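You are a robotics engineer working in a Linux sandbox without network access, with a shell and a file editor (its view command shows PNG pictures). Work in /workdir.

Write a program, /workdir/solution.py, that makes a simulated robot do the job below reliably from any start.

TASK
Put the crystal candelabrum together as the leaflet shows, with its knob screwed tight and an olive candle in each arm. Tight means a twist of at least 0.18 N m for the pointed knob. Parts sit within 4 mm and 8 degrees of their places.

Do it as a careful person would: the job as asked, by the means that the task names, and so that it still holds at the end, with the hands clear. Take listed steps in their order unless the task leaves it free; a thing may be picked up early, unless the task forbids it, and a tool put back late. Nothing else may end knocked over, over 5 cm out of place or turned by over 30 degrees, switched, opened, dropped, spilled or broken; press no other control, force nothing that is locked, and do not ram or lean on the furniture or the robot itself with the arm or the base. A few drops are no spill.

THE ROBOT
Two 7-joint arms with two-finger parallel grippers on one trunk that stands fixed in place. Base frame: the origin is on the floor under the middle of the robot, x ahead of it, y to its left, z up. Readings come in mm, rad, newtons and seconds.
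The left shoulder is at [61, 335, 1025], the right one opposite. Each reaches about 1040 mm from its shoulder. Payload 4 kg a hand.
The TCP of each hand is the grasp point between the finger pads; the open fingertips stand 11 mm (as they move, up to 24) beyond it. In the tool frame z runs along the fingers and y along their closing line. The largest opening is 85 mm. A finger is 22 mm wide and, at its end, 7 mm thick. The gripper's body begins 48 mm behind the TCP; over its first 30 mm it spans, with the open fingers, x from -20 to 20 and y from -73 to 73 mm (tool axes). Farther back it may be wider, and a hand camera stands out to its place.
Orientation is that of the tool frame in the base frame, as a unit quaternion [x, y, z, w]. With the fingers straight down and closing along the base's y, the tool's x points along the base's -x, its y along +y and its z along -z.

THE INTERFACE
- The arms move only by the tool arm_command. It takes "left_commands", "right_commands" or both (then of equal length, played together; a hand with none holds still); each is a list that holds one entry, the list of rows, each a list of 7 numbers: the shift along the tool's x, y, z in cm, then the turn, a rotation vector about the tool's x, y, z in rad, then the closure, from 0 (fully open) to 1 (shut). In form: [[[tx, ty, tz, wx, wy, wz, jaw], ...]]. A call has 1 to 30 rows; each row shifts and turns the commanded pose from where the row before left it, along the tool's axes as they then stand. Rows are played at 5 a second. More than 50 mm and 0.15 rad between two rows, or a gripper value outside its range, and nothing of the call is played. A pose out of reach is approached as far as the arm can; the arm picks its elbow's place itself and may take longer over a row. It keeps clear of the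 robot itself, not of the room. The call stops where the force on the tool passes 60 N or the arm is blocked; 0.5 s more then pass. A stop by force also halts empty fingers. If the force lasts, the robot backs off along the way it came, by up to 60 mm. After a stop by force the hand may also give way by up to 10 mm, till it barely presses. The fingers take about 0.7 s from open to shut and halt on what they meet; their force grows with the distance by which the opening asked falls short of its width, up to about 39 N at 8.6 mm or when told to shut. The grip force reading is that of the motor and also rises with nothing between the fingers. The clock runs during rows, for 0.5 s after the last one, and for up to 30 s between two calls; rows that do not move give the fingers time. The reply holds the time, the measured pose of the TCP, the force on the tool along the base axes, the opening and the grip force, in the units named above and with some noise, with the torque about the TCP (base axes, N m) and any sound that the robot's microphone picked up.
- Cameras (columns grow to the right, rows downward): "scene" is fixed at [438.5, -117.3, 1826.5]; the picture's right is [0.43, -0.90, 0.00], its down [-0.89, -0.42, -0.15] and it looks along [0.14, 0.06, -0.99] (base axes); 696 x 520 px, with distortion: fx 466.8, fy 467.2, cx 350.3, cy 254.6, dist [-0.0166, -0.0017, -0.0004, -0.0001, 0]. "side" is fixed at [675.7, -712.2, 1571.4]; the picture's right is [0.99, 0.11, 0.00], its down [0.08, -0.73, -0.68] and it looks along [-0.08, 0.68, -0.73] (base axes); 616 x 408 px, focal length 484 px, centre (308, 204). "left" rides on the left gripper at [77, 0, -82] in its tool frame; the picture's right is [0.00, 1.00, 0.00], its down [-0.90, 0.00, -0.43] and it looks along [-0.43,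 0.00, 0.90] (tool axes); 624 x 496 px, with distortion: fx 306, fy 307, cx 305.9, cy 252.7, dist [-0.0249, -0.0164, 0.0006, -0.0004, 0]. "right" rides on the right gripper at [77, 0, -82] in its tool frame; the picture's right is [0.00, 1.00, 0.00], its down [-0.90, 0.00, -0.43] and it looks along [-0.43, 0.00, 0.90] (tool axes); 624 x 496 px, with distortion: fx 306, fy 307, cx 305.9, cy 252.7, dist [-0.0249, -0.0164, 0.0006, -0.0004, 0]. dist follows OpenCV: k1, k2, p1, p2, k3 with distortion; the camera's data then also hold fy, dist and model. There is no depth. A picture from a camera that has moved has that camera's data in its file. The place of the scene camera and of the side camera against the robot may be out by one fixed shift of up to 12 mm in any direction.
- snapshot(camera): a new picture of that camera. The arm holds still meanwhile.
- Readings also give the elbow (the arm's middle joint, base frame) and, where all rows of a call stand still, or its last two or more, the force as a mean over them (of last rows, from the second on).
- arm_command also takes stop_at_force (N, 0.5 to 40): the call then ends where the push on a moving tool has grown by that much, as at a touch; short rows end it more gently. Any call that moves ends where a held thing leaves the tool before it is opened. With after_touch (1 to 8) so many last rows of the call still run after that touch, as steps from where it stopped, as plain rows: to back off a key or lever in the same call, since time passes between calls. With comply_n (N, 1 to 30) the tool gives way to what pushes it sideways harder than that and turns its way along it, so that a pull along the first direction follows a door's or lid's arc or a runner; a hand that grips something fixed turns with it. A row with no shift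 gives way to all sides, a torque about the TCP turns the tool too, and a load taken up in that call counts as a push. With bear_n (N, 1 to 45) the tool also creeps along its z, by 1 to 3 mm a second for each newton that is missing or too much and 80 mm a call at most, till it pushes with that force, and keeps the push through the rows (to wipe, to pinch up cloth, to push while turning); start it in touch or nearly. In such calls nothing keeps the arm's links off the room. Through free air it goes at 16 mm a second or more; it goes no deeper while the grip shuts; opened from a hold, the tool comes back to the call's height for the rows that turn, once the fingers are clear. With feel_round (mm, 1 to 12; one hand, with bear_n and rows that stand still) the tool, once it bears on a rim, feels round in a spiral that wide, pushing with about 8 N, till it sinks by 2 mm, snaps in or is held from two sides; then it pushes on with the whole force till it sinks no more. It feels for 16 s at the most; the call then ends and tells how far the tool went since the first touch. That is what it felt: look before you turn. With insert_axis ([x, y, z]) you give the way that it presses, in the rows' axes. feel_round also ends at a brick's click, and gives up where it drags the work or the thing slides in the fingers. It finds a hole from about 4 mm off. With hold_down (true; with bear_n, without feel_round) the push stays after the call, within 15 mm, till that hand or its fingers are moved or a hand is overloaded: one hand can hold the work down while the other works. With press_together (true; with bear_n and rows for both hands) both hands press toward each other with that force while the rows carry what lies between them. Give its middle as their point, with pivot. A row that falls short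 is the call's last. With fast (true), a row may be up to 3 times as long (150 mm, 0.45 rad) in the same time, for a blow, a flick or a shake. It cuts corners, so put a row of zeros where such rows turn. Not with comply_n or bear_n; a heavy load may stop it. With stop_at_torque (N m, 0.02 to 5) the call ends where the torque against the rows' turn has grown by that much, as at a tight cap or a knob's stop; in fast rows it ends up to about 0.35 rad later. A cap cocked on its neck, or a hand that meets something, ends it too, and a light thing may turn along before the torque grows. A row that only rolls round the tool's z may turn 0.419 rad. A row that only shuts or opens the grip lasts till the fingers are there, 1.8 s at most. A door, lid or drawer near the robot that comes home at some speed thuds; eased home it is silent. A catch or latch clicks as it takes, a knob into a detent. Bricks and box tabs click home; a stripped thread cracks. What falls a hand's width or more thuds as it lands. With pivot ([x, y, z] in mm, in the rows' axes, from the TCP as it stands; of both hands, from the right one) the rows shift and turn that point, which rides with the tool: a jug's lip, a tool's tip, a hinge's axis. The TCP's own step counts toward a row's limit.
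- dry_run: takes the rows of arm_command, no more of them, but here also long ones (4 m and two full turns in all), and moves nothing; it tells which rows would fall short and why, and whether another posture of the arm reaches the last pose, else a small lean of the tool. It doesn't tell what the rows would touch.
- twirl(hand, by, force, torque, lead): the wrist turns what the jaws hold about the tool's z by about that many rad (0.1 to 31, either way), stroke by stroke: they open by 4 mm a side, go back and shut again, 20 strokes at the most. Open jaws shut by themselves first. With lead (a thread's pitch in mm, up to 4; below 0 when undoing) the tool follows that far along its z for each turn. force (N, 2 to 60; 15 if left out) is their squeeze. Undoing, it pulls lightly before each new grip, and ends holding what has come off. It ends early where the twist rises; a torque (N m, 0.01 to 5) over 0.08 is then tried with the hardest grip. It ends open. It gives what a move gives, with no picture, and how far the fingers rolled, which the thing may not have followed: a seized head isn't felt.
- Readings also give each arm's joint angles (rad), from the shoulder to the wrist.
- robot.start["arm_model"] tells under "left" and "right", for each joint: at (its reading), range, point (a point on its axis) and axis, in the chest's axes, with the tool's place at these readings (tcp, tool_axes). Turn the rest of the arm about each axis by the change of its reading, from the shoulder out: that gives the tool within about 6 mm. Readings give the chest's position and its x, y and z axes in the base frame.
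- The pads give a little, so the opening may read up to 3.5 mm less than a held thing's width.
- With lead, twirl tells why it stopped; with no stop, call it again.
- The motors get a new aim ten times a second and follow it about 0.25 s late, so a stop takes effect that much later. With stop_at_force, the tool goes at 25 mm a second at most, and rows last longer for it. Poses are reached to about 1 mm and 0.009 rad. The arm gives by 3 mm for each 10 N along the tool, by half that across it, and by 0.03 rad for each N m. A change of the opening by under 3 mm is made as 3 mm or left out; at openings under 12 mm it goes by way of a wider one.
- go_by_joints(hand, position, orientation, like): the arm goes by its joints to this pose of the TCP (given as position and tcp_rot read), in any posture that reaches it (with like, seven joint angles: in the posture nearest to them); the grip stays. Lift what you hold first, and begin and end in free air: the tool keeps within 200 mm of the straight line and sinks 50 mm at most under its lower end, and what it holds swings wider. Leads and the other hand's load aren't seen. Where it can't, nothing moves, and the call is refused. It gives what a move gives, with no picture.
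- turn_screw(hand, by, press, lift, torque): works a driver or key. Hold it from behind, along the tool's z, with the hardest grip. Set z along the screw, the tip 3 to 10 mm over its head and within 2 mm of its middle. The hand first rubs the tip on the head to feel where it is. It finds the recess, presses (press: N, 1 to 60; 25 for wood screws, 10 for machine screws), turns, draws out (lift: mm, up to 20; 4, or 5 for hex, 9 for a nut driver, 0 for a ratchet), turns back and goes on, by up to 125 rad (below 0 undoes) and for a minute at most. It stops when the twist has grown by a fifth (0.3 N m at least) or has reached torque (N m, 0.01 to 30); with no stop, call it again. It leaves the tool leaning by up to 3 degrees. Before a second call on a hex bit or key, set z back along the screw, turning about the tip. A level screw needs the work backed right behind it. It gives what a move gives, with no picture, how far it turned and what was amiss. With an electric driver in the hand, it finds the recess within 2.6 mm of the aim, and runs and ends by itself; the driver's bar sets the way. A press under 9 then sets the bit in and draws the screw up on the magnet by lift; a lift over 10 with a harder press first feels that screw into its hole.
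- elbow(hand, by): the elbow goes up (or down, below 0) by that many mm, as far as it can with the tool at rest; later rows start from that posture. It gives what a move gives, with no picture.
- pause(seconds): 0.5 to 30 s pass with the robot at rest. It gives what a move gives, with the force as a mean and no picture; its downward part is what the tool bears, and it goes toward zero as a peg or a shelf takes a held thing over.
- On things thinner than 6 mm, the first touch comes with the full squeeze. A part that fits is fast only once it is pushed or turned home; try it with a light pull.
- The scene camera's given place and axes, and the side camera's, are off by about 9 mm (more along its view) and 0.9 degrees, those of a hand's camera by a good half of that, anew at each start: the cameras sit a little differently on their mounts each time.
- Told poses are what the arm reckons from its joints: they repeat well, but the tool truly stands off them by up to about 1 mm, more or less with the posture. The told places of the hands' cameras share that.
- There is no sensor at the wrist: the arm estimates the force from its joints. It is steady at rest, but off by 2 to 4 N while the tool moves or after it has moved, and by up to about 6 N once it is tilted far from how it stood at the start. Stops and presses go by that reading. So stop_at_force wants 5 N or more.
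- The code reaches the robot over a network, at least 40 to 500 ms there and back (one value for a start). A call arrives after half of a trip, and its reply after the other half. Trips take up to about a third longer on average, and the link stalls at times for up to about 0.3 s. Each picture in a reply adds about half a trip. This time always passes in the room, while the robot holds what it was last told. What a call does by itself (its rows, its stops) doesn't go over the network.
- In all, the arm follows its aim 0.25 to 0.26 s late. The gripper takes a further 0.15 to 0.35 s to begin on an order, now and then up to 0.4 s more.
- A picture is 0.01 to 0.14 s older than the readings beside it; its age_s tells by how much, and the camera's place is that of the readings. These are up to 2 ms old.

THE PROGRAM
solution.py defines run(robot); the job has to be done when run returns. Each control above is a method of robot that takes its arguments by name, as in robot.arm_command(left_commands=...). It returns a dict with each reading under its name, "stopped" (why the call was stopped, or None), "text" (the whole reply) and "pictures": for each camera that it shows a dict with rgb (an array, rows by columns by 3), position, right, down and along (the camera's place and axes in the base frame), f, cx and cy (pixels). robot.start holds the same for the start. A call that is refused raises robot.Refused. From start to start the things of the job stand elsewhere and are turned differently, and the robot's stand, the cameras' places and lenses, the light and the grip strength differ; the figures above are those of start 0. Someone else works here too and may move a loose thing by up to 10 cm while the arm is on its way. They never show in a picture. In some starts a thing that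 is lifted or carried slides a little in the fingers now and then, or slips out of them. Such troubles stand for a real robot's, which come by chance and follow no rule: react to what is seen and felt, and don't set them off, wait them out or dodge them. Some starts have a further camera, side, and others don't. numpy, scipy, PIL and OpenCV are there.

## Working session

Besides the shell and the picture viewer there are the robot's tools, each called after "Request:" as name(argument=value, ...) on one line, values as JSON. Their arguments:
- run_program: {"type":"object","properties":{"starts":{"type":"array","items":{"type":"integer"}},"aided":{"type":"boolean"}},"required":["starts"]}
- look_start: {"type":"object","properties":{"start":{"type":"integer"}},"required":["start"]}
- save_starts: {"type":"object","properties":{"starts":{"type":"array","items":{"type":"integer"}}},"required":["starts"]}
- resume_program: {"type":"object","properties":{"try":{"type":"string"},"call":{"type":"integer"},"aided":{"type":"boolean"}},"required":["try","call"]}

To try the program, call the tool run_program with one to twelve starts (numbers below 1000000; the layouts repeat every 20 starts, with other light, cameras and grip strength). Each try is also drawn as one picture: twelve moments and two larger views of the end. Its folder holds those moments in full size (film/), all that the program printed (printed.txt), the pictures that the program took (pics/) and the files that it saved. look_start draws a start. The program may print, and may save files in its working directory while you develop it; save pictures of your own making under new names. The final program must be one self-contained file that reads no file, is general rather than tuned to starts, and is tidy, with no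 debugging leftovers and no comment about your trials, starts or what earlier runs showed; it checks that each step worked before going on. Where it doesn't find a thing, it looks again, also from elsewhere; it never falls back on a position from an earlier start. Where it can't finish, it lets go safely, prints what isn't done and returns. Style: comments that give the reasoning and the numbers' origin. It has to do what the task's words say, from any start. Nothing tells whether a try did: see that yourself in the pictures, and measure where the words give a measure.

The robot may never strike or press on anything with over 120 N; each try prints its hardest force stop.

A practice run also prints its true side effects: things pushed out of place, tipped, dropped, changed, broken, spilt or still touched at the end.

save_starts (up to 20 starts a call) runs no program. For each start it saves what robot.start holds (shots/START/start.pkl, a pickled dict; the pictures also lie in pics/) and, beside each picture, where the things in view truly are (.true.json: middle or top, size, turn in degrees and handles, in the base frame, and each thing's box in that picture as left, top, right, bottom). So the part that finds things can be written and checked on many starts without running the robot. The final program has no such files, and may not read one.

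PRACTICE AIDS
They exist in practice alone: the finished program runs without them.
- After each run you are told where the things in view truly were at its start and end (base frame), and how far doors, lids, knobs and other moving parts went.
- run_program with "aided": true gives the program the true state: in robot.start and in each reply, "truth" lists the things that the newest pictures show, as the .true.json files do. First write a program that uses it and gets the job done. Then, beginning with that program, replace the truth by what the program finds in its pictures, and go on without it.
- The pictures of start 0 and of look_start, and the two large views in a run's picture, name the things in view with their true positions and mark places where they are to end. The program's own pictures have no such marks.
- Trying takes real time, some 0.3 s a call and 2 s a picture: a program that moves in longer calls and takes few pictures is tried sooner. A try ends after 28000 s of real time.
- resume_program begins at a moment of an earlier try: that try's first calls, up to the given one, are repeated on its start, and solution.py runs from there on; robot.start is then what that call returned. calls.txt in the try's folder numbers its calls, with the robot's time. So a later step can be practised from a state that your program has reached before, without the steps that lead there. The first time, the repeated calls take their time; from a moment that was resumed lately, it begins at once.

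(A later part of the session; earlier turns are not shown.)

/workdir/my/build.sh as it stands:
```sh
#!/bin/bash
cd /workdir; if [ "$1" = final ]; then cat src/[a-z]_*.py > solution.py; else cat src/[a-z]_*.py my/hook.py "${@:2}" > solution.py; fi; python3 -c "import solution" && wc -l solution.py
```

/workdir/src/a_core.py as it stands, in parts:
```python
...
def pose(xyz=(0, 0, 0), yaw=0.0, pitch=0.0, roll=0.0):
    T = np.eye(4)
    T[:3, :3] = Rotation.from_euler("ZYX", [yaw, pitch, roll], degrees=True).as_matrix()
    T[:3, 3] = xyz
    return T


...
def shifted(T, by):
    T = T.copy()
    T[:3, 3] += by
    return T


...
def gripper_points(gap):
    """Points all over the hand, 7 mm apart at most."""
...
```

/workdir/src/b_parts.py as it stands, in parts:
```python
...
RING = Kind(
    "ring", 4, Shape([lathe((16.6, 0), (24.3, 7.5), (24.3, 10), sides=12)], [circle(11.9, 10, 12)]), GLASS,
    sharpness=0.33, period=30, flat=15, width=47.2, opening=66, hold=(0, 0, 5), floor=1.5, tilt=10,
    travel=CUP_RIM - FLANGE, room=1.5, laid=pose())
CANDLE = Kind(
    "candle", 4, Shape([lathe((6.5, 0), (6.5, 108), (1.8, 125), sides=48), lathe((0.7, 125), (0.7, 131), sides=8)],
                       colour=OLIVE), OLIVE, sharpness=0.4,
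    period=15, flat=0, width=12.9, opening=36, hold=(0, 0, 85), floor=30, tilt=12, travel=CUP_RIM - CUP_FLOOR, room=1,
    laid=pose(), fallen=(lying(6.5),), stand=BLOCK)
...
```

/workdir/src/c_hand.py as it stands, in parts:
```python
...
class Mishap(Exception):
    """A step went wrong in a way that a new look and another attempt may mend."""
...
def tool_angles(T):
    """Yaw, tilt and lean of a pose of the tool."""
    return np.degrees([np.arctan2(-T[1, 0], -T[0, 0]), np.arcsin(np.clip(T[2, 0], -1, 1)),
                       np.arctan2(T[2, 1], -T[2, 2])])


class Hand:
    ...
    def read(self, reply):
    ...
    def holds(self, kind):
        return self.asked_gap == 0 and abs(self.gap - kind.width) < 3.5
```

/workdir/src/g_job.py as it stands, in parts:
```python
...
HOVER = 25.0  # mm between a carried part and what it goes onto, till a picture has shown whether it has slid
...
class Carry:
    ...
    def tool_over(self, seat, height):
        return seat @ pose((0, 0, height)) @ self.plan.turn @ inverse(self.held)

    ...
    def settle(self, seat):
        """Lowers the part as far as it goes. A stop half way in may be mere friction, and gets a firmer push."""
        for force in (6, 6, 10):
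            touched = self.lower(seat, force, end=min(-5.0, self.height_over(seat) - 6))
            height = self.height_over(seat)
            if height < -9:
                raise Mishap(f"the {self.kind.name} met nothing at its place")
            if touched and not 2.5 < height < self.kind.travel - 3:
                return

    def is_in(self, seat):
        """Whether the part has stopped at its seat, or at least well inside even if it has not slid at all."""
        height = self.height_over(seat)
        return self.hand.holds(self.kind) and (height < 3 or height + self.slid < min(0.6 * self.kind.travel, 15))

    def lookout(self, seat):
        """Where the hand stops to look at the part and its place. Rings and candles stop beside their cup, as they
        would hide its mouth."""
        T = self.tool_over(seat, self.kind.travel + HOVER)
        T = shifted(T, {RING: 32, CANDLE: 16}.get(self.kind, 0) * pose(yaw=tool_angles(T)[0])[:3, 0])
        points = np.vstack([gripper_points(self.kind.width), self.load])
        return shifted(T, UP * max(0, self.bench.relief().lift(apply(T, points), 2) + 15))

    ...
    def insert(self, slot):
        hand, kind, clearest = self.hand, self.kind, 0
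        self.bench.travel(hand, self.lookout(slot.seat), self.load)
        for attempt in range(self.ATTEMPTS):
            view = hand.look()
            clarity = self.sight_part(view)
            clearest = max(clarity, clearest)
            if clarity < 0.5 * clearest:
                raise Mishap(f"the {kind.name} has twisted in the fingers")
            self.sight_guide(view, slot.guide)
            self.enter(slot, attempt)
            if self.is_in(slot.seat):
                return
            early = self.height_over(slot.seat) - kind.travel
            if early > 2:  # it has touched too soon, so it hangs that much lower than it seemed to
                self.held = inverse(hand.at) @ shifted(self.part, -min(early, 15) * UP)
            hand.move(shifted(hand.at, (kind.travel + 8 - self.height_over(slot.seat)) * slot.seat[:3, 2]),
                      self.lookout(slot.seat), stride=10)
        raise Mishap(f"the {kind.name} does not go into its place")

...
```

```bash
cd /workdir; cat > my/ed.py <<'EOF'
def edit(p,*pairs):
    p='/workdir/'+p; s=open(p).read()
    for a,b in pairs:
        if isinstance(a,tuple):
            i=s.index(a[0]); j=s.index(a[1],i) if a[1] else len(s); s=s[:i]+b+s[j:]
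        else:
            assert s.count(a)==1,(p,a,s.count(a)); s=s.replace(a,b)
    open(p,'w').write(s)
EOF
cd my; python3 - <<'EOF'
from ed import edit
edit('src/g_job.py',
('''            if height < -9:
                raise Mishap(f"the {self.kind.name} met nothing at its place")
            if touched and not 2.5 < height < self.kind.travel - 3:
''','''            if height < -8 or touched and not 2.5 < height < self.kind.travel - 3:
'''),
('''        return self.hand.holds(self.kind) and (height < 3 or height + self.slid < min(0.6 * self.kind.travel, 15))
''','''        return self.hand.holds(self.kind) and -8 < height < max(3, min(0.6 * self.kind.travel, 15) - self.slid)
'''),
(('    def lookout(','        points = np.vstack([gripper_points(self.kind.width)'),'''    def lookout(self, seat, attempt):
        """Where the hand stops to look at the part and its place. Rings and candles stop beside their cup, as they
        would hide its mouth. Each new attempt has another background, lest an edge in it mislead twice."""
        T = self.tool_over(seat, self.kind.travel + HOVER)
        T = shifted(T, {RING: 32, CANDLE: 16}.get(self.kind, 0) * pose(yaw=tool_angles(T)[0])[:3, 0])
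        T = shifted(T, 12 * (attempt > 0) * pose(yaw=tool_angles(T)[0] + 40 + 100 * attempt)[:3, 0])
'''),
("self.lookout(slot.seat), self.load)","self.lookout(slot.seat, 0), self.load)"),
("self.lookout(slot.seat), stride=10)","self.lookout(slot.seat, attempt + 1), stride=10)"))
EOF
cd ..; my/build.sh dev; for a in "0" "1 drop:candle drop:arm drop:large_bead" "2 drop:knob drop:ring drop:hub drop:small_bead"; do python3 my/mock.py $a; grep -c . /tmp/mock/log.txt; grep "MISHAP\|NO PLAN\|laid\|stock" /tmp/mock/log.txt | cut -c1-170; done
```

```text
1571 solution.py
arm: the arm does not go into its place
done: the candelabrum is together
186
  30    47 stock 3.3s base [605.1 -10.1 746.6] -0.02 off [0.1 1.4 0. ] mat [ 520.1 -370.1] [870.1 349.9] missing {'candle': 2}
  55    72 stock 3.8s base [605.1 -10.1 746.6] -0.02 off [0.1 1.4 0. ] mat [ 520.1 -370.1] [870.1 349.9] missing {}
 191   545 MISHAP Mishap: the arm does not go into its place
 196   558   laid [558.7 251.7 784.8]
 221   584 stock 2.6s base [605.1 -10.1 746.6] -0.02 off [0.1 1.4 0. ] mat [ 520.1 -370.1] [870.1 349.9] missing {}
DROPPED large bead [667.  106.  767.3] -94.52310693783473
large bead: the held thing left the tool
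large bead: the large bead does not go into its place
large bead: the large bead does not go into its place
large bead: the large bead does not go into its place
large bead: the large bead does not go into its place
large bead: the large bead does not go into its place
stopped: gave up on the large bead; not in place: 1 large bead, 1 hub, 1 small bead, 1 knob, 4 arm, 4 ring, 4 candle
251
  30    47 stock 3.4s base [605.2 -10.  746.8] 0.02 off [0.1 1.5 0.1] mat [ 520.2 -370. ] [870.2 350. ] missing {'candle': 1}
  55    72 stock 4.2s base [605.2 -10.  746.8] 0.02 off [0.1 1.5 0.1] mat [ 520.2 -370. ] [870.2 350. ] missing {}
  63    84 MISHAP Mishap: the held thing left the tool
  91   113 stock 3.9s base [605.2 -10.  746.8] 0.02 off [0.1 1.5 0.1] mat [ 520.2 -370. ] [870.2 350. ] missing {}
 163   282 MISHAP Mishap: the large bead does not go into its place
 168   295   laid [666.7  99.4 750.9]
 193   320 stock 4.3s base [605.2 -10.  746.8] 0.02 off [0.1 1.5 0.1] mat [ 520.2 -370. ] [870.2 350. ] missing {}
 266   496 MISHAP Mishap: the large bead does not go into its place
 271   509   laid [669.2 100.7 768.1]
 296   534 stock 3.5s base [605.2 -10.  746.8] 0.02 off [0.1 1.5 0.1] mat [ 520.2 -370. ] [870.2 350. ] missing {}
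 296   534 NO PLAN 0.1s large bead
 309   560   laid [745.1 100.1 767.1]
 382   738 MISHAP Mishap: the large bead does not go into its place
 387   752   laid [745.4 103.4 767.9]
 412   780 stock 3.7s base [605.2 -10.  746.8] 0.02 off [0.1 1.5 0.1] mat [ 520.2 -370. ] [870.2 350. ] missing {}
 485   956 MISHAP Mishap: the large bead does not go into its place
 490   970   laid [745.3 103.6 768.1]
 515   999 stock 3.7s base [605.2 -10.  746.8] 0.02 off [0.1 1.5 0.1] mat [ 520.2 -370. ] [870.2 350. ] missing {}
 588  1178 MISHAP Mishap: the large bead does not go into its place
 593  1191   laid [745.4 103.2 768.1]
DROPPED hub [560.  134.8 756.7] 0.0
hub: the held thing left the tool
DROPPED small bead [682.8 -84.5 760.2] -137.88746000359862
small bead: the held thing left the tool
small bead: no small bead can be taken as it lies
small bead: no small bead can be taken as it lies
small bead: no small bead can be taken as it lies
small bead: no small bead can be taken as it lies
small bead: no small bead can be taken as it lies
stopped: gave up on the small bead; not in place: 1 small bead, 1 knob, 4 arm, 4 ring, 4 candle
618
  30    47 stock 3.4s base [605.1 -10.  746.7] 0.05 off [0.1 1.4 0.2] mat [ 520.1 -370. ] [870.1 350. ] missing {'candle': 1}
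  55    72 stock 4.0s base [605.1 -10.  746.7] 0.05 off [0.1 1.4 0.2] mat [ 520.1 -370. ] [870.1 350. ] missing {}
  81   114 MISHAP Mishap: the held thing left the tool
 109   143 stock 3.2s base [605.1 -10.  746.7] 0.05 off [0.1 1.4 0.2] mat [ 520.1 -370. ] [870.1 350. ] missing {}
 135   185 MISHAP Mishap: the held thing left the tool
 163   212 stock 3.3s base [605.1 -10.  746.7] 0.05 off [0.1 1.4 0.2] mat [ 520.1 -370. ] [870.1 350. ] missing {}
 163   212 NO PLAN 0.1s small bead
 163   212 NO PLAN 0.0s small bead
 163   212 NO PLAN 0.0s small bead
 163   212 NO PLAN 0.0s small bead
 163   212 NO PLAN 0.0s small bead
 163   212 NO PLAN 0.0s small bead
 163   212 NO PLAN 0.0s small bead
 163   212 NO PLAN 0.0s small bead
 163   212 NO PLAN 0.0s small bead
 163   212 NO PLAN 0.0s small bead
 163   212 NO PLAN 0.0s small bead
 163   212 NO PLAN 0.0s small bead
 163   212 NO PLAN 0.0s small bead
 163   212 NO PLAN 0.0s small bead
 163   212 NO PLAN 0.0s small bead
 163   212 NO PLAN 0.0s small bead
 163   212 NO PLAN 0.0s small bead
 163   212 NO PLAN 0.0s small bead
 163   212 NO PLAN 0.0s small bead
 163   212 NO PLAN 0.0s small bead
 163   212 NO PLAN 0.0s small bead
 163   212 NO PLAN 0.0s small bead
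 163   212 NO PLAN 0.0s small bead
 163   212 NO PLAN 0.0s small bead
 163   212 NO PLAN 0.0s small bead
 163   212 NO PLAN 0.0s small bead
 163   212 NO PLAN 0.0s small bead
 163   212 NO PLAN 0.0s small bead
 163   212 NO PLAN 0.0s small bead
 163   212 NO PLAN 0.0s small bead
 163   212 NO PLAN 0.0s small bead
 163   212 NO PLAN 0.0s small bead
 163   212 NO PLAN 0.0s small bead
 163   212 NO PLAN 0.0s small bead
 163   212 NO PLAN 0.0s small bead
 163   212 NO PLAN 0.0s small bead
 163   212 NO PLAN 0.0s small bead
 163   212 NO PLAN 0.0s small bead
 163   212 NO PLAN 0.0s small bead
 163   212 NO PLAN 0.0s small bead
 163   212 NO PLAN 0.0s small bead
 163   212 NO PLAN 0.0s small bead
 163   212 NO PLAN 0.0s small bead
 163   212 NO PLAN 0.0s small bead
 163   212 NO PLAN 0.0s small bead
 163   212 NO PLAN 0.0s small bead
 163   212 NO PLAN 0.0s small bead
 163   212 NO PLAN 0.0s small bead
 163   212 NO PLAN 0.0s small bead
 163   212 NO PLAN 0.0s small bead
 163   212 NO PLAN 0.0s small bead
 163   212 NO PLAN 0.0s small bead
 163   212 NO PLAN 0.0s small bead
 163   212 NO PLAN 0.0s small bead
 163   212 NO PLAN 0.0s small bead
 163   212 NO PLAN 0.0s small bead
 163   212 NO PLAN 0.0s small bead
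 163   212 NO PLAN 0.0s small bead
 163   212 NO PLAN 0.0s small bead
 163   212 NO PLAN 0.0s small bead
 163   212 NO PLAN 0.0s small bead
 163   212 NO PLAN 0.0s small bead
 163   212 NO PLAN 0.0s small bead
 163   212 NO PLAN 0.0s small bead
 163   212 NO PLAN 0.0s small bead
 163   212 NO PLAN 0.0s small bead
 163   212 NO PLAN 0.0s small bead
 163   212 NO PLAN 0.0s small bead
 163   212 NO PLAN 0.0s small bead
 163   212 NO PLAN 0.0s small bead
 163   212 NO PLAN 0.0s small bead
 163   212 NO PLAN 0.0s small bead
 163   212 NO PLAN 0.0s small bead
 163   212 NO PLAN 0.0s small bead
 163   212 NO PLAN 0.0s small bead
 163   212 NO PLAN 0.0s small bead
 163   212 NO PLAN 0.0s small bead
 163   212 NO PLAN 0.0s small bead
 163   212 NO PLAN 0.0s small bead
 163   212 NO PLAN 0.0s small bead
 163   212 NO PLAN 0.0s small bead
 163   212 NO PLAN 0.0s small bead
 163   212 NO PLAN 0.0s small bead
 163   212 NO PLAN 0.0s small bead
 163   212 NO PLAN 0.0s small bead
 163   212 NO PLAN 0.0s small bead
 163   212 NO PLAN 0.0s small bead
 163   212 NO PLAN 0.0s small bead
 163   212 NO PLAN 0.0s small bead
 163   212 NO PLAN 0.0s small bead
 163   212 NO PLAN 0.0s small bead
 163   212 NO PLAN 0.0s small bead
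 163   212 NO PLAN 0.0s small bead
 163   212 NO PLAN 0.0s small bead
 163   212 NO PLAN 0.0s small bead
 163   212 NO PLAN 0.0s small bead
 163   212 NO PLAN 0.0s small bead
 163   212 NO PLAN 0.0s small bead
 163   212 NO PLAN 0.0s small bead
 163   212 NO PLAN 0.0s small bead
 163   212 NO PLAN 0.0s small bead
 163   212 NO PLAN 0.0s small bead
 163   212 NO PLAN 0.0s small bead
 163   212 NO PLAN 0.0s small bead
 163   212 NO PLAN 0.0s small bead
 163   212 NO PLAN 0.0s small bead
 163   212 NO PLAN 0.0s small bead
 163   212 NO PLAN 0.0s small bead
 163   212 NO PLAN 0.0s small bead
 163   212 NO PLAN 0.0s small bead
 163   212 NO PLAN 0.0s small bead
 163   212 NO PLAN 0.0s small bead
 163   212 NO PLAN 0.0s small bead
 163   212 NO PLAN 0.0s small bead
 163   212 MISHAP Mishap: no small bead can be taken as it lies
 189   237 stock 2.9s base [605.1 -10.  746.7] 0.05 off [0.1 1.4 0.2] mat [ 520.1 -370. ] [870.1 350. ] missing {}
 189   237 NO PLAN 0.0s small bead
 189   237 NO PLAN 0.0s small bead
 189   237 NO PLAN 0.0s small bead
 189   237 NO PLAN 0.0s small bead
 189   237 NO PLAN 0.0s small bead
 189   237 NO PLAN 0.0s small bead
 189   237 NO PLAN 0.0s small bead
 189   237 NO PLAN 0.0s small bead
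 189   237 NO PLAN 0.0s small bead
 189   237 NO PLAN 0.0s small bead
 189   237 NO PLAN 0.0s small bead
 189   237 NO PLAN 0.0s small bead
 189   237 NO PLAN 0.0s small bead
 189   237 NO PLAN 0.0s small bead
 189   237 NO PLAN 0.0s small bead
 189   237 NO PLAN 0.0s small bead
 189   237 NO PLAN 0.0s small bead
 189   237 NO PLAN 0.0s small bead
 189   237 NO PLAN 0.0s small bead
 189   237 NO PLAN 0.0s small bead
 189   237 NO PLAN 0.0s small bead
 189   237 NO PLAN 0.0s small bead
 189   237 NO PLAN 0.0s small bead
 189   237 NO PLAN 0.0s small bead
 189   237 NO PLAN 0.0s small bead
 189   237 NO PLAN 0.0s small bead
 189   237 NO PLAN 0.0s small bead
 189   237 NO PLAN 0.0s small bead
 189   237 NO PLAN 0.0s small bead
 189   237 NO PLAN 0.0s small bead
 189   237 NO PLAN 0.0s small bead
 189   237 NO PLAN 0.0s small bead
 189   237 NO PLAN 0.0s small bead
 189   237 NO PLAN 0.0s small bead
 189   237 NO PLAN 0.0s small bead
 189   237 NO PLAN 0.0s small bead
 189   237 NO PLAN 0.0s small bead
 189   237 NO PLAN 0.0s small bead
 189   237 NO PLAN 0.0s small bead
 189   237 NO PLAN 0.0s small bead
 189   237 NO PLAN 0.0s small bead
 189   237 NO PLAN 0.0s small bead
 189   237 NO PLAN 0.0s small bead
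 189   237 NO PLAN 0.0s small bead
 189   237 NO PLAN 0.0s small bead
 189   237 NO PLAN 0.0s small bead
 189   237 NO PLAN 0.0s small bead
 189   237 NO PLAN 0.0s small bead
 189   237 NO PLAN 0.0s small bead
 189   237 NO PLAN 0.0s small bead
 189   237 NO PLAN 0.0s small bead
 189   237 NO PLAN 0.0s small bead
 189   237 NO PLAN 0.0s small bead
 189   237 NO PLAN 0.0s small bead
 189   237 NO PLAN 0.0s small bead
 189   237 NO PLAN 0.0s small bead
 189   237 NO PLAN 0.0s small bead
 189   237 NO PLAN 0.0s small bead
 189   237 NO PLAN 0.0s small bead
 189   237 NO PLAN 0.0s small bead
 189   237 NO PLAN 0.0s small bead
 189   237 NO PLAN 0.0s small bead
 189   237 NO PLAN 0.0s small bead
 189   237 NO PLAN 0.0s small bead
 189   237 NO PLAN 0.0s small bead
 189   237 NO PLAN 0.0s small bead
 189   237 NO PLAN 0.0s small bead
 189   237 NO PLAN 0.0s small bead
 189   237 NO PLAN 0.0s small bead
 189   237 NO PLAN 0.0s small bead
 189   237 NO PLAN 0.0s small bead
 189   237 NO PLAN 0.0s small bead
 189   237 NO PLAN 0.0s small bead
 189   237 NO PLAN 0.0s small bead
 189   237 NO PLAN 0.0s small bead
 189   237 NO PLAN 0.0s small bead
 189   237 NO PLAN 0.0s small bead
 189   237 NO PLAN 0.0s small bead
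 189   237 NO PLAN 0.0s small bead
 189   237 NO PLAN 0.0s small bead
 189   237 NO PLAN 0.0s small bead
 189   237 NO PLAN 0.0s small bead
 189   237 NO PLAN 0.0s small bead
 189   237 NO PLAN 0.0s small bead
 189   237 NO PLAN 0.0s small bead
 189   237 NO PLAN 0.0s small bead
 189   237 NO PLAN 0.0s small bead
 189   237 NO PLAN 0.0s small bead
 189   237 NO PLAN 0.0s small bead
 189   237 NO PLAN 0.0s small bead
 189   237 NO PLAN 0.0s small bead
 189   237 NO PLAN 0.0s small bead
 189   237 NO PLAN 0.0s small bead
 189   237 NO PLAN 0.0s small bead
 189   237 NO PLAN 0.0s small bead
 189   237 NO PLAN 0.0s small bead
 189   237 NO PLAN 0.0s small bead
 189   237 NO PLAN 0.0s small bead
 189   237 NO PLAN 0.0s small bead
 189   237 NO PLAN 0.0s small bead
 189   237 NO PLAN 0.0s small bead
 189   237 NO PLAN 0.0s small bead
 189   237 NO PLAN 0.0s small bead
 189   237 NO PLAN 0.0s small bead
 189   237 NO PLAN 0.0s small bead
 189   237 NO PLAN 0.0s small bead
 189   237 NO PLAN 0.0s small bead
 189   237 NO PLAN 0.0s small bead
 189   237 NO PLAN 0.0s small bead
 189   237 NO PLAN 0.0s small bead
 189   237 NO PLAN 0.0s small bead
 189   237 NO PLAN 0.0s small bead
 189   237 NO PLAN 0.0s small bead
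 189   237 NO PLAN 0.0s small bead
 189   237 MISHAP Mishap: no small bead can be taken as it lies
 215   262 stock 2.9s base [605.1 -10.  746.7] 0.05 off [0.1 1.4 0.2] mat [ 520.1 -370. ] [870.1 350. ] missing {}
 215   262 NO PLAN 0.0s small bead
 215   262 NO PLAN 0.0s small bead
 215   262 NO PLAN 0.0s small bead
 215   262 NO PLAN 0.0s small bead
 215   262 NO PLAN 0.0s small bead
 215   262 NO PLAN 0.0s small bead
 215   262 NO PLAN 0.0s small bead
 215   262 NO PLAN 0.0s small bead
 215   262 NO PLAN 0.0s small bead
 215   262 NO PLAN 0.0s small bead
 215   262 NO PLAN 0.0s small bead
 215   262 NO PLAN 0.0s small bead
 215   262 NO PLAN 0.0s small bead
 215   262 NO PLAN 0.0s small bead
 215   262 NO PLAN 0.0s small bead
 215   262 NO PLAN 0.0s small bead
 215   262 NO PLAN 0.0s small bead
 215   262 NO PLAN 0.0s small bead
 215   262 NO PLAN 0.0s small bead
 215   262 NO PLAN 0.0s small bead
 215   262 NO PLAN 0.0s small bead
 215   262 NO PLAN 0.0s small bead
 215   262 NO PLAN 0.0s small bead
 215   262 NO PLAN 0.0s small bead
 215   262 NO PLAN 0.0s small bead
 215   262 NO PLAN 0.0s small bead
 215   262 NO PLAN 0.0s small bead
 215   262 NO PLAN 0.0s small bead
 215   262 NO PLAN 0.0s small bead
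 215   262 NO PLAN 0.0s small bead
 215   262 NO PLAN 0.0s small bead
 215   262 NO PLAN 0.0s small bead
 215   262 NO PLAN 0.0s small bead
 215   262 NO PLAN 0.0s small bead
 215   262 NO PLAN 0.0s small bead
 215   262 NO PLAN 0.0s small bead
 215   262 NO PLAN 0.0s small bead
 215   262 NO PLAN 0.0s small bead
 215   262 NO PLAN 0.0s small bead
 215   262 NO PLAN 0.0s small bead
 215   262 NO PLAN 0.0s small bead
 215   262 NO PLAN 0.0s small bead
 215   262 NO PLAN 0.0s small bead
 215   262 NO PLAN 0.0s small bead
 215   262 NO PLAN 0.0s small bead
 215   262 NO PLAN 0.0s small bead
 215   262 NO PLAN 0.0s small bead
 215   262 NO PLAN 0.0s small bead
 215   262 NO PLAN 0.0s small bead
 215   262 NO PLAN 0.0s small bead
 215   262 NO PLAN 0.0s small bead
 215   262 NO PLAN 0.0s small bead
 215   262 NO PLAN 0.0s small bead
 215   262 NO PLAN 0.0s small bead
 215   262 NO PLAN 0.0s small bead
 215   262 NO PLAN 0.0s small bead
 215   262 NO PLAN 0.0s small bead
 215   262 NO PLAN 0.0s small bead
 215   262 NO PLAN 0.0s small bead
 215   262 NO PLAN 0.0s small bead
 215   262 NO PLAN 0.0s small bead
 215   262 NO PLAN 0.0s small bead
 215   262 NO PLAN 0.0s small bead
 215   262 NO PLAN 0.0s small bead
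 215   262 NO PLAN 0.0s small bead
 215   262 NO PLAN 0.0s small bead
 215   262 NO PLAN 0.0s small bead
 215   262 NO PLAN 0.0s small bead
 215   262 NO PLAN 0.0s small bead
 215   262 NO PLAN 0.0s small bead
 215   262 NO PLAN 0.0s small bead
 215   262 NO PLAN 0.0s small bead
 215   262 NO PLAN 0.0s small bead
 215   262 NO PLAN 0.0s small bead
 215   262 NO PLAN 0.0s small bead
 215   262 NO PLAN 0.0s small bead
 215   262 NO PLAN 0.0s small bead
 215   262 NO PLAN 0.0s small bead
 215   262 NO PLAN 0.0s small bead
 215   262 NO PLAN 0.0s small bead
 215   262 NO PLAN 0.0s small bead
 215   262 NO PLAN 0.0s small bead
 215   262 NO PLAN 0.0s small bead
 215   262 NO PLAN 0.0s small bead
 215   262 NO PLAN 0.0s small bead
 215   262 NO PLAN 0.0s small bead
 215   262 NO PLAN 0.0s small bead
 215   262 NO PLAN 0.0s small bead
 215   262 NO PLAN 0.0s small bead
 215   262 NO PLAN 0.0s small bead
 215   262 NO PLAN 0.0s small bead
 215   262 NO PLAN 0.0s small bead
 215   262 NO PLAN 0.0s small bead
 215   262 NO PLAN 0.0s small bead
 215   262 NO PLAN 0.0s small bead
 215   262 NO PLAN 0.0s small bead
 215   262 NO PLAN 0.0s small bead
 215   262 NO PLAN 0.0s small bead
 215   262 NO PLAN 0.0s small bead
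 215   262 NO PLAN 0.0s small bead
 215   262 NO PLAN 0.0s small bead
 215   262 NO PLAN 0.0s small bead
 215   262 NO PLAN 0.0s small bead
 215   262 NO PLAN 0.0s small bead
 215   262 NO PLAN 0.0s small bead
 215   262 NO PLAN 0.0s small bead
 215   262 NO PLAN 0.0s small bead
 215   262 NO PLAN 0.0s small bead
 215   262 NO PLAN 0.0s small bead
 215   262 NO PLAN 0.0s small bead
 215   262 NO PLAN 0.0s small bead
 215   262 NO PLAN 0.0s small bead
 215   262 NO PLAN 0.0s small bead
 215   262 NO PLAN 0.0s small bead
 215   262 MISHAP Mishap: no small bead can be taken as it lies
 241   287 stock 2.8s base [605.1 -10.  746.7] 0.05 off [0.1 1.4 0.2] mat [ 520.1 -370. ] [870.1 350. ] missing {}
 241   287 NO PLAN 0.0s small bead
 241   287 NO PLAN 0.0s small bead
 241   287 NO PLAN 0.0s small bead
 241   287 NO PLAN 0.0s small bead
 241   287 NO PLAN 0.0s small bead
 241   287 NO PLAN 0.0s small bead
 241   287 NO PLAN 0.0s small bead
 241   287 NO PLAN 0.0s small bead
 241   287 NO PLAN 0.0s small bead
 241   287 NO PLAN 0.0s small bead
 241   287 NO PLAN 0.0s small bead
 241   287 NO PLAN 0.0s small bead
 241   287 NO PLAN 0.0s small bead
 241   287 NO PLAN 0.0s small bead
 241   287 NO PLAN 0.0s small bead
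 241   287 NO PLAN 0.0s small bead
 241   287 NO PLAN 0.0s small bead
 241   287 NO PLAN 0.0s small bead
 241   287 NO PLAN 0.0s small bead
 241   287 NO PLAN 0.0s small bead
 241   287 NO PLAN 0.0s small bead
 241   287 NO PLAN 0.0s small bead
 241   287 NO PLAN 0.0s small bead
 241   287 NO PLAN 0.0s small bead
 241   287 NO PLAN 0.0s small bead
 241   287 NO PLAN 0.0s small bead
 241   287 NO PLAN 0.0s small bead
 241   287 NO PLAN 0.0s small bead
 241   287 NO PLAN 0.0s small bead
 241   287 NO PLAN 0.0s small bead
 241   287 NO PLAN 0.0s small bead
 241   287 NO PLAN 0.0s small bead
 241   287 NO PLAN 0.0s small bead
 241   287 NO PLAN 0.0s small bead
 241   287 NO PLAN 0.0s small bead
 241   287 NO PLAN 0.0s small bead
 241   287 NO PLAN 0.0s small bead
 241   287 NO PLAN 0.0s small bead
 241   287 NO PLAN 0.0s small bead
 241   287 NO PLAN 0.0s small bead
 241   287 NO PLAN 0.0s small bead
 241   287 NO PLAN 0.0s small bead
 241   287 NO PLAN 0.0s small bead
 241   287 NO PLAN 0.0s small bead
 241   287 NO PLAN 0.0s small bead
 241   287 NO PLAN 0.0s small bead
 241   287 NO PLAN 0.0s small bead
 241   287 NO PLAN 0.0s small bead
 241   287 NO PLAN 0.0s small bead
 241   287 NO PLAN 0.0s small bead
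 241   287 NO PLAN 0.0s small bead
 241   287 NO PLAN 0.0s small bead
 241   287 NO PLAN 0.0s small bead
 241   287 NO PLAN 0.0s small bead
 241   287 NO PLAN 0.0s small bead
 241   287 NO PLAN 0.0s small bead
 241   287 NO PLAN 0.0s small bead
 241   287 NO PLAN 0.0s small bead
 241   287 NO PLAN 0.0s small bead
 241   287 NO PLAN 0.0s small bead
 241   287 NO PLAN 0.0s small bead
 241   287 NO PLAN 0.0s small bead
 241   287 NO PLAN 0.0s small bead
 241   287 NO PLAN 0.0s small bead
 241   287 NO PLAN 0.0s small bead
 241   287 NO PLAN 0.0s small bead
 241   287 NO PLAN 0.0s small bead
 241   287 NO PLAN 0.0s small bead
 241   287 NO PLAN 0.0s small bead
 241   287 NO PLAN 0.0s small bead
 241   287 NO PLAN 0.0s small bead
 241   287 NO PLAN 0.0s small bead
 241   287 NO PLAN 0.0s small bead
 241   287 NO PLAN 0.0s small bead
 241   287 NO PLAN 0.0s small bead
 241   287 NO PLAN 0.0s small bead
 241   287 NO PLAN 0.0s small bead
 241   287 NO PLAN 0.0s small bead
 241   287 NO PLAN 0.0s small bead
 241   287 NO PLAN 0.0s small bead
 241   287 NO PLAN 0.0s small bead
 241   287 NO PLAN 0.0s small bead
 241   287 NO PLAN 0.0s small bead
 241   287 NO PLAN 0.0s small bead
 241   287 NO PLAN 0.0s small bead
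 241   287 NO PLAN 0.0s small bead
 241   287 NO PLAN 0.0s small bead
 241   287 NO PLAN 0.0s small bead
 241   287 NO PLAN 0.0s small bead
 241   287 NO PLAN 0.0s small bead
 241   287 NO PLAN 0.0s small bead
 241   287 NO PLAN 0.0s small bead
 241   287 NO PLAN 0.0s small bead
 241   287 NO PLAN 0.0s small bead
 241   287 NO PLAN 0.0s small bead
 241   287 NO PLAN 0.0s small bead
 241   287 NO PLAN 0.0s small bead
 241   287 NO PLAN 0.0s small bead
 241   287 NO PLAN 0.0s small bead
 241   287 NO PLAN 0.0s small bead
 241   287 NO PLAN 0.0s small bead
 241   287 NO PLAN 0.0s small bead
 241   287 NO PLAN 0.0s small bead
 241   287 NO PLAN 0.0s small bead
 241   287 NO PLAN 0.0s small bead
 241   287 NO PLAN 0.0s small bead
 241   287 NO PLAN 0.0s small bead
 241   287 NO PLAN 0.0s small bead
 241   287 NO PLAN 0.0s small bead
 241   287 NO PLAN 0.0s small bead
 241   287 NO PLAN 0.0s small bead
 241   287 NO PLAN 0.0s small bead
 241   287 NO PLAN 0.0s small bead
 241   287 NO PLAN 0.0s small bead
 241   287 MISHAP Mishap: no small bead can be taken as it lies
 267   313 stock 3.3s base [605.1 -10.  746.7] 0.05 off [0.1 1.4 0.2] mat [ 520.1 -370. ] [870.1 350. ] missing {}
 267   313 NO PLAN 0.0s small bead
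 267   313 NO PLAN 0.0s small bead
 267   313 NO PLAN 0.0s small bead
 267   313 NO PLAN 0.0s small bead
 267   313 NO PLAN 0.0s small bead
 267   313 NO PLAN 0.0s small bead
 267   313 NO PLAN 0.0s small bead
 267   313 NO PLAN 0.0s small bead
 267   313 NO PLAN 0.0s small bead
 267   313 NO PLAN 0.0s small bead
 267   313 NO PLAN 0.0s small bead
 267   313 NO PLAN 0.0s small bead
 267   313 NO PLAN 0.0s small bead
 267   313 NO PLAN 0.0s small bead
 267   313 NO PLAN 0.0s small bead
 267   313 NO PLAN 0.0s small bead
 267   313 NO PLAN 0.0s small bead
 267   313 NO PLAN 0.0s small bead
 267   313 NO PLAN 0.0s small bead
 267   313 NO PLAN 0.0s small bead
 267   313 NO PLAN 0.0s small bead
 267   313 NO PLAN 0.0s small bead
 267   313 NO PLAN 0.0s small bead
 267   313 NO PLAN 0.0s small bead
 267   313 NO PLAN 0.0s small bead
 267   313 NO PLAN 0.0s small bead
 267   313 NO PLAN 0.0s small bead
 267   313 NO PLAN 0.0s small bead
 267   313 NO PLAN 0.0s small bead
 267   313 NO PLAN 0.0s small bead
 267   313 NO PLAN 0.0s small bead
 267   313 NO PLAN 0.0s small bead
 267   313 NO PLAN 0.0s small bead
 267   313 NO PLAN 0.0s small bead
 267   313 NO PLAN 0.0s small bead
 267   313 NO PLAN 0.0s small bead
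 267   313 NO PLAN 0.0s small bead
 267   313 NO PLAN 0.0s small bead
 267   313 NO PLAN 0.0s small bead
 267   313 NO PLAN 0.0s small bead
 267   313 NO PLAN 0.0s small bead
 267   313 NO PLAN 0.0s small bead
 267   313 NO PLAN 0.0s small bead
 267   313 NO PLAN 0.0s small bead
 267   313 NO PLAN 0.0s small bead
 267   313 NO PLAN 0.0s small bead
 267   313 NO PLAN 0.0s small bead
 267   313 NO PLAN 0.0s small bead
 267   313 NO PLAN 0.0s small bead
 267   313 NO PLAN 0.0s small bead
 267   313 NO PLAN 0.0s small bead
 267   313 NO PLAN 0.0s small bead
 267   313 NO PLAN 0.0s small bead
 267   313 NO PLAN 0.0s small bead
 267   313 NO PLAN 0.0s small bead
 267   313 NO PLAN 0.0s small bead
 267   313 NO PLAN 0.0s small bead
 267   313 NO PLAN 0.0s small bead
 267   313 NO PLAN 0.0s small bead
 267   313 NO PLAN 0.0s small bead
 267   313 NO PLAN 0.0s small bead
 267   313 NO PLAN 0.0s small bead
 267   313 NO PLAN 0.0s small bead
 267   313 NO PLAN 0.0s small bead
 267   313 NO PLAN 0.0s small bead
 267   313 NO PLAN 0.0s small bead
 267   313 NO PLAN 0.0s small bead
 267   313 NO PLAN 0.0s small bead
 267   313 NO PLAN 0.0s small bead
 267   313 NO PLAN 0.0s small bead
 267   313 NO PLAN 0.0s small bead
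 267   313 NO PLAN 0.0s small bead
 267   313 NO PLAN 0.0s small bead
 267   313 NO PLAN 0.0s small bead
 267   313 NO PLAN 0.0s small bead
 267   313 NO PLAN 0.0s small bead
 267   313 NO PLAN 0.0s small bead
 267   313 NO PLAN 0.0s small bead
 267   313 NO PLAN 0.0s small bead
 267   313 NO PLAN 0.0s small bead
 267   313 NO PLAN 0.0s small bead
 267   313 NO PLAN 0.0s small bead
 267   313 NO PLAN 0.0s small bead
 267   313 NO PLAN 0.0s small bead
 267   313 NO PLAN 0.0s small bead
 267   313 NO PLAN 0.0s small bead
 267   313 NO PLAN 0.0s small bead
 267   313 NO PLAN 0.0s small bead
 267   313 NO PLAN 0.0s small bead
 267   313 NO PLAN 0.0s small bead
 267   313 NO PLAN 0.0s small bead
 267   313 NO PLAN 0.0s small bead
 267   313 NO PLAN 0.0s small bead
 267   313 NO PLAN 0.0s small bead
 267   313 NO PLAN 0.0s small bead
 267   313 NO PLAN 0.0s small bead
 267   313 NO PLAN 0.0s small bead
 267   313 NO PLAN 0.0s small bead
 267   313 NO PLAN 0.0s small bead
 267   313 NO PLAN 0.0s small bead
 267   313 NO PLAN 0.0s small bead
 267   313 NO PLAN 0.0s small bead
 267   313 NO PLAN 0.0s small bead
 267   313 NO PLAN 0.0s small bead
 267   313 NO PLAN 0.0s small bead
 267   313 NO PLAN 0.0s small bead
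 267   313 NO PLAN 0.0s small bead
 267   313 NO PLAN 0.0s small bead
 267   313 NO PLAN 0.0s small bead
 267   313 NO PLAN 0.0s small bead
 267   313 NO PLAN 0.0s small bead
 267   313 NO PLAN 0.0s small bead
 267   313 NO PLAN 0.0s small bead
 267   313 NO PLAN 0.0s small bead
 267   313 MISHAP Mishap: no small bead can be taken as it lies
```

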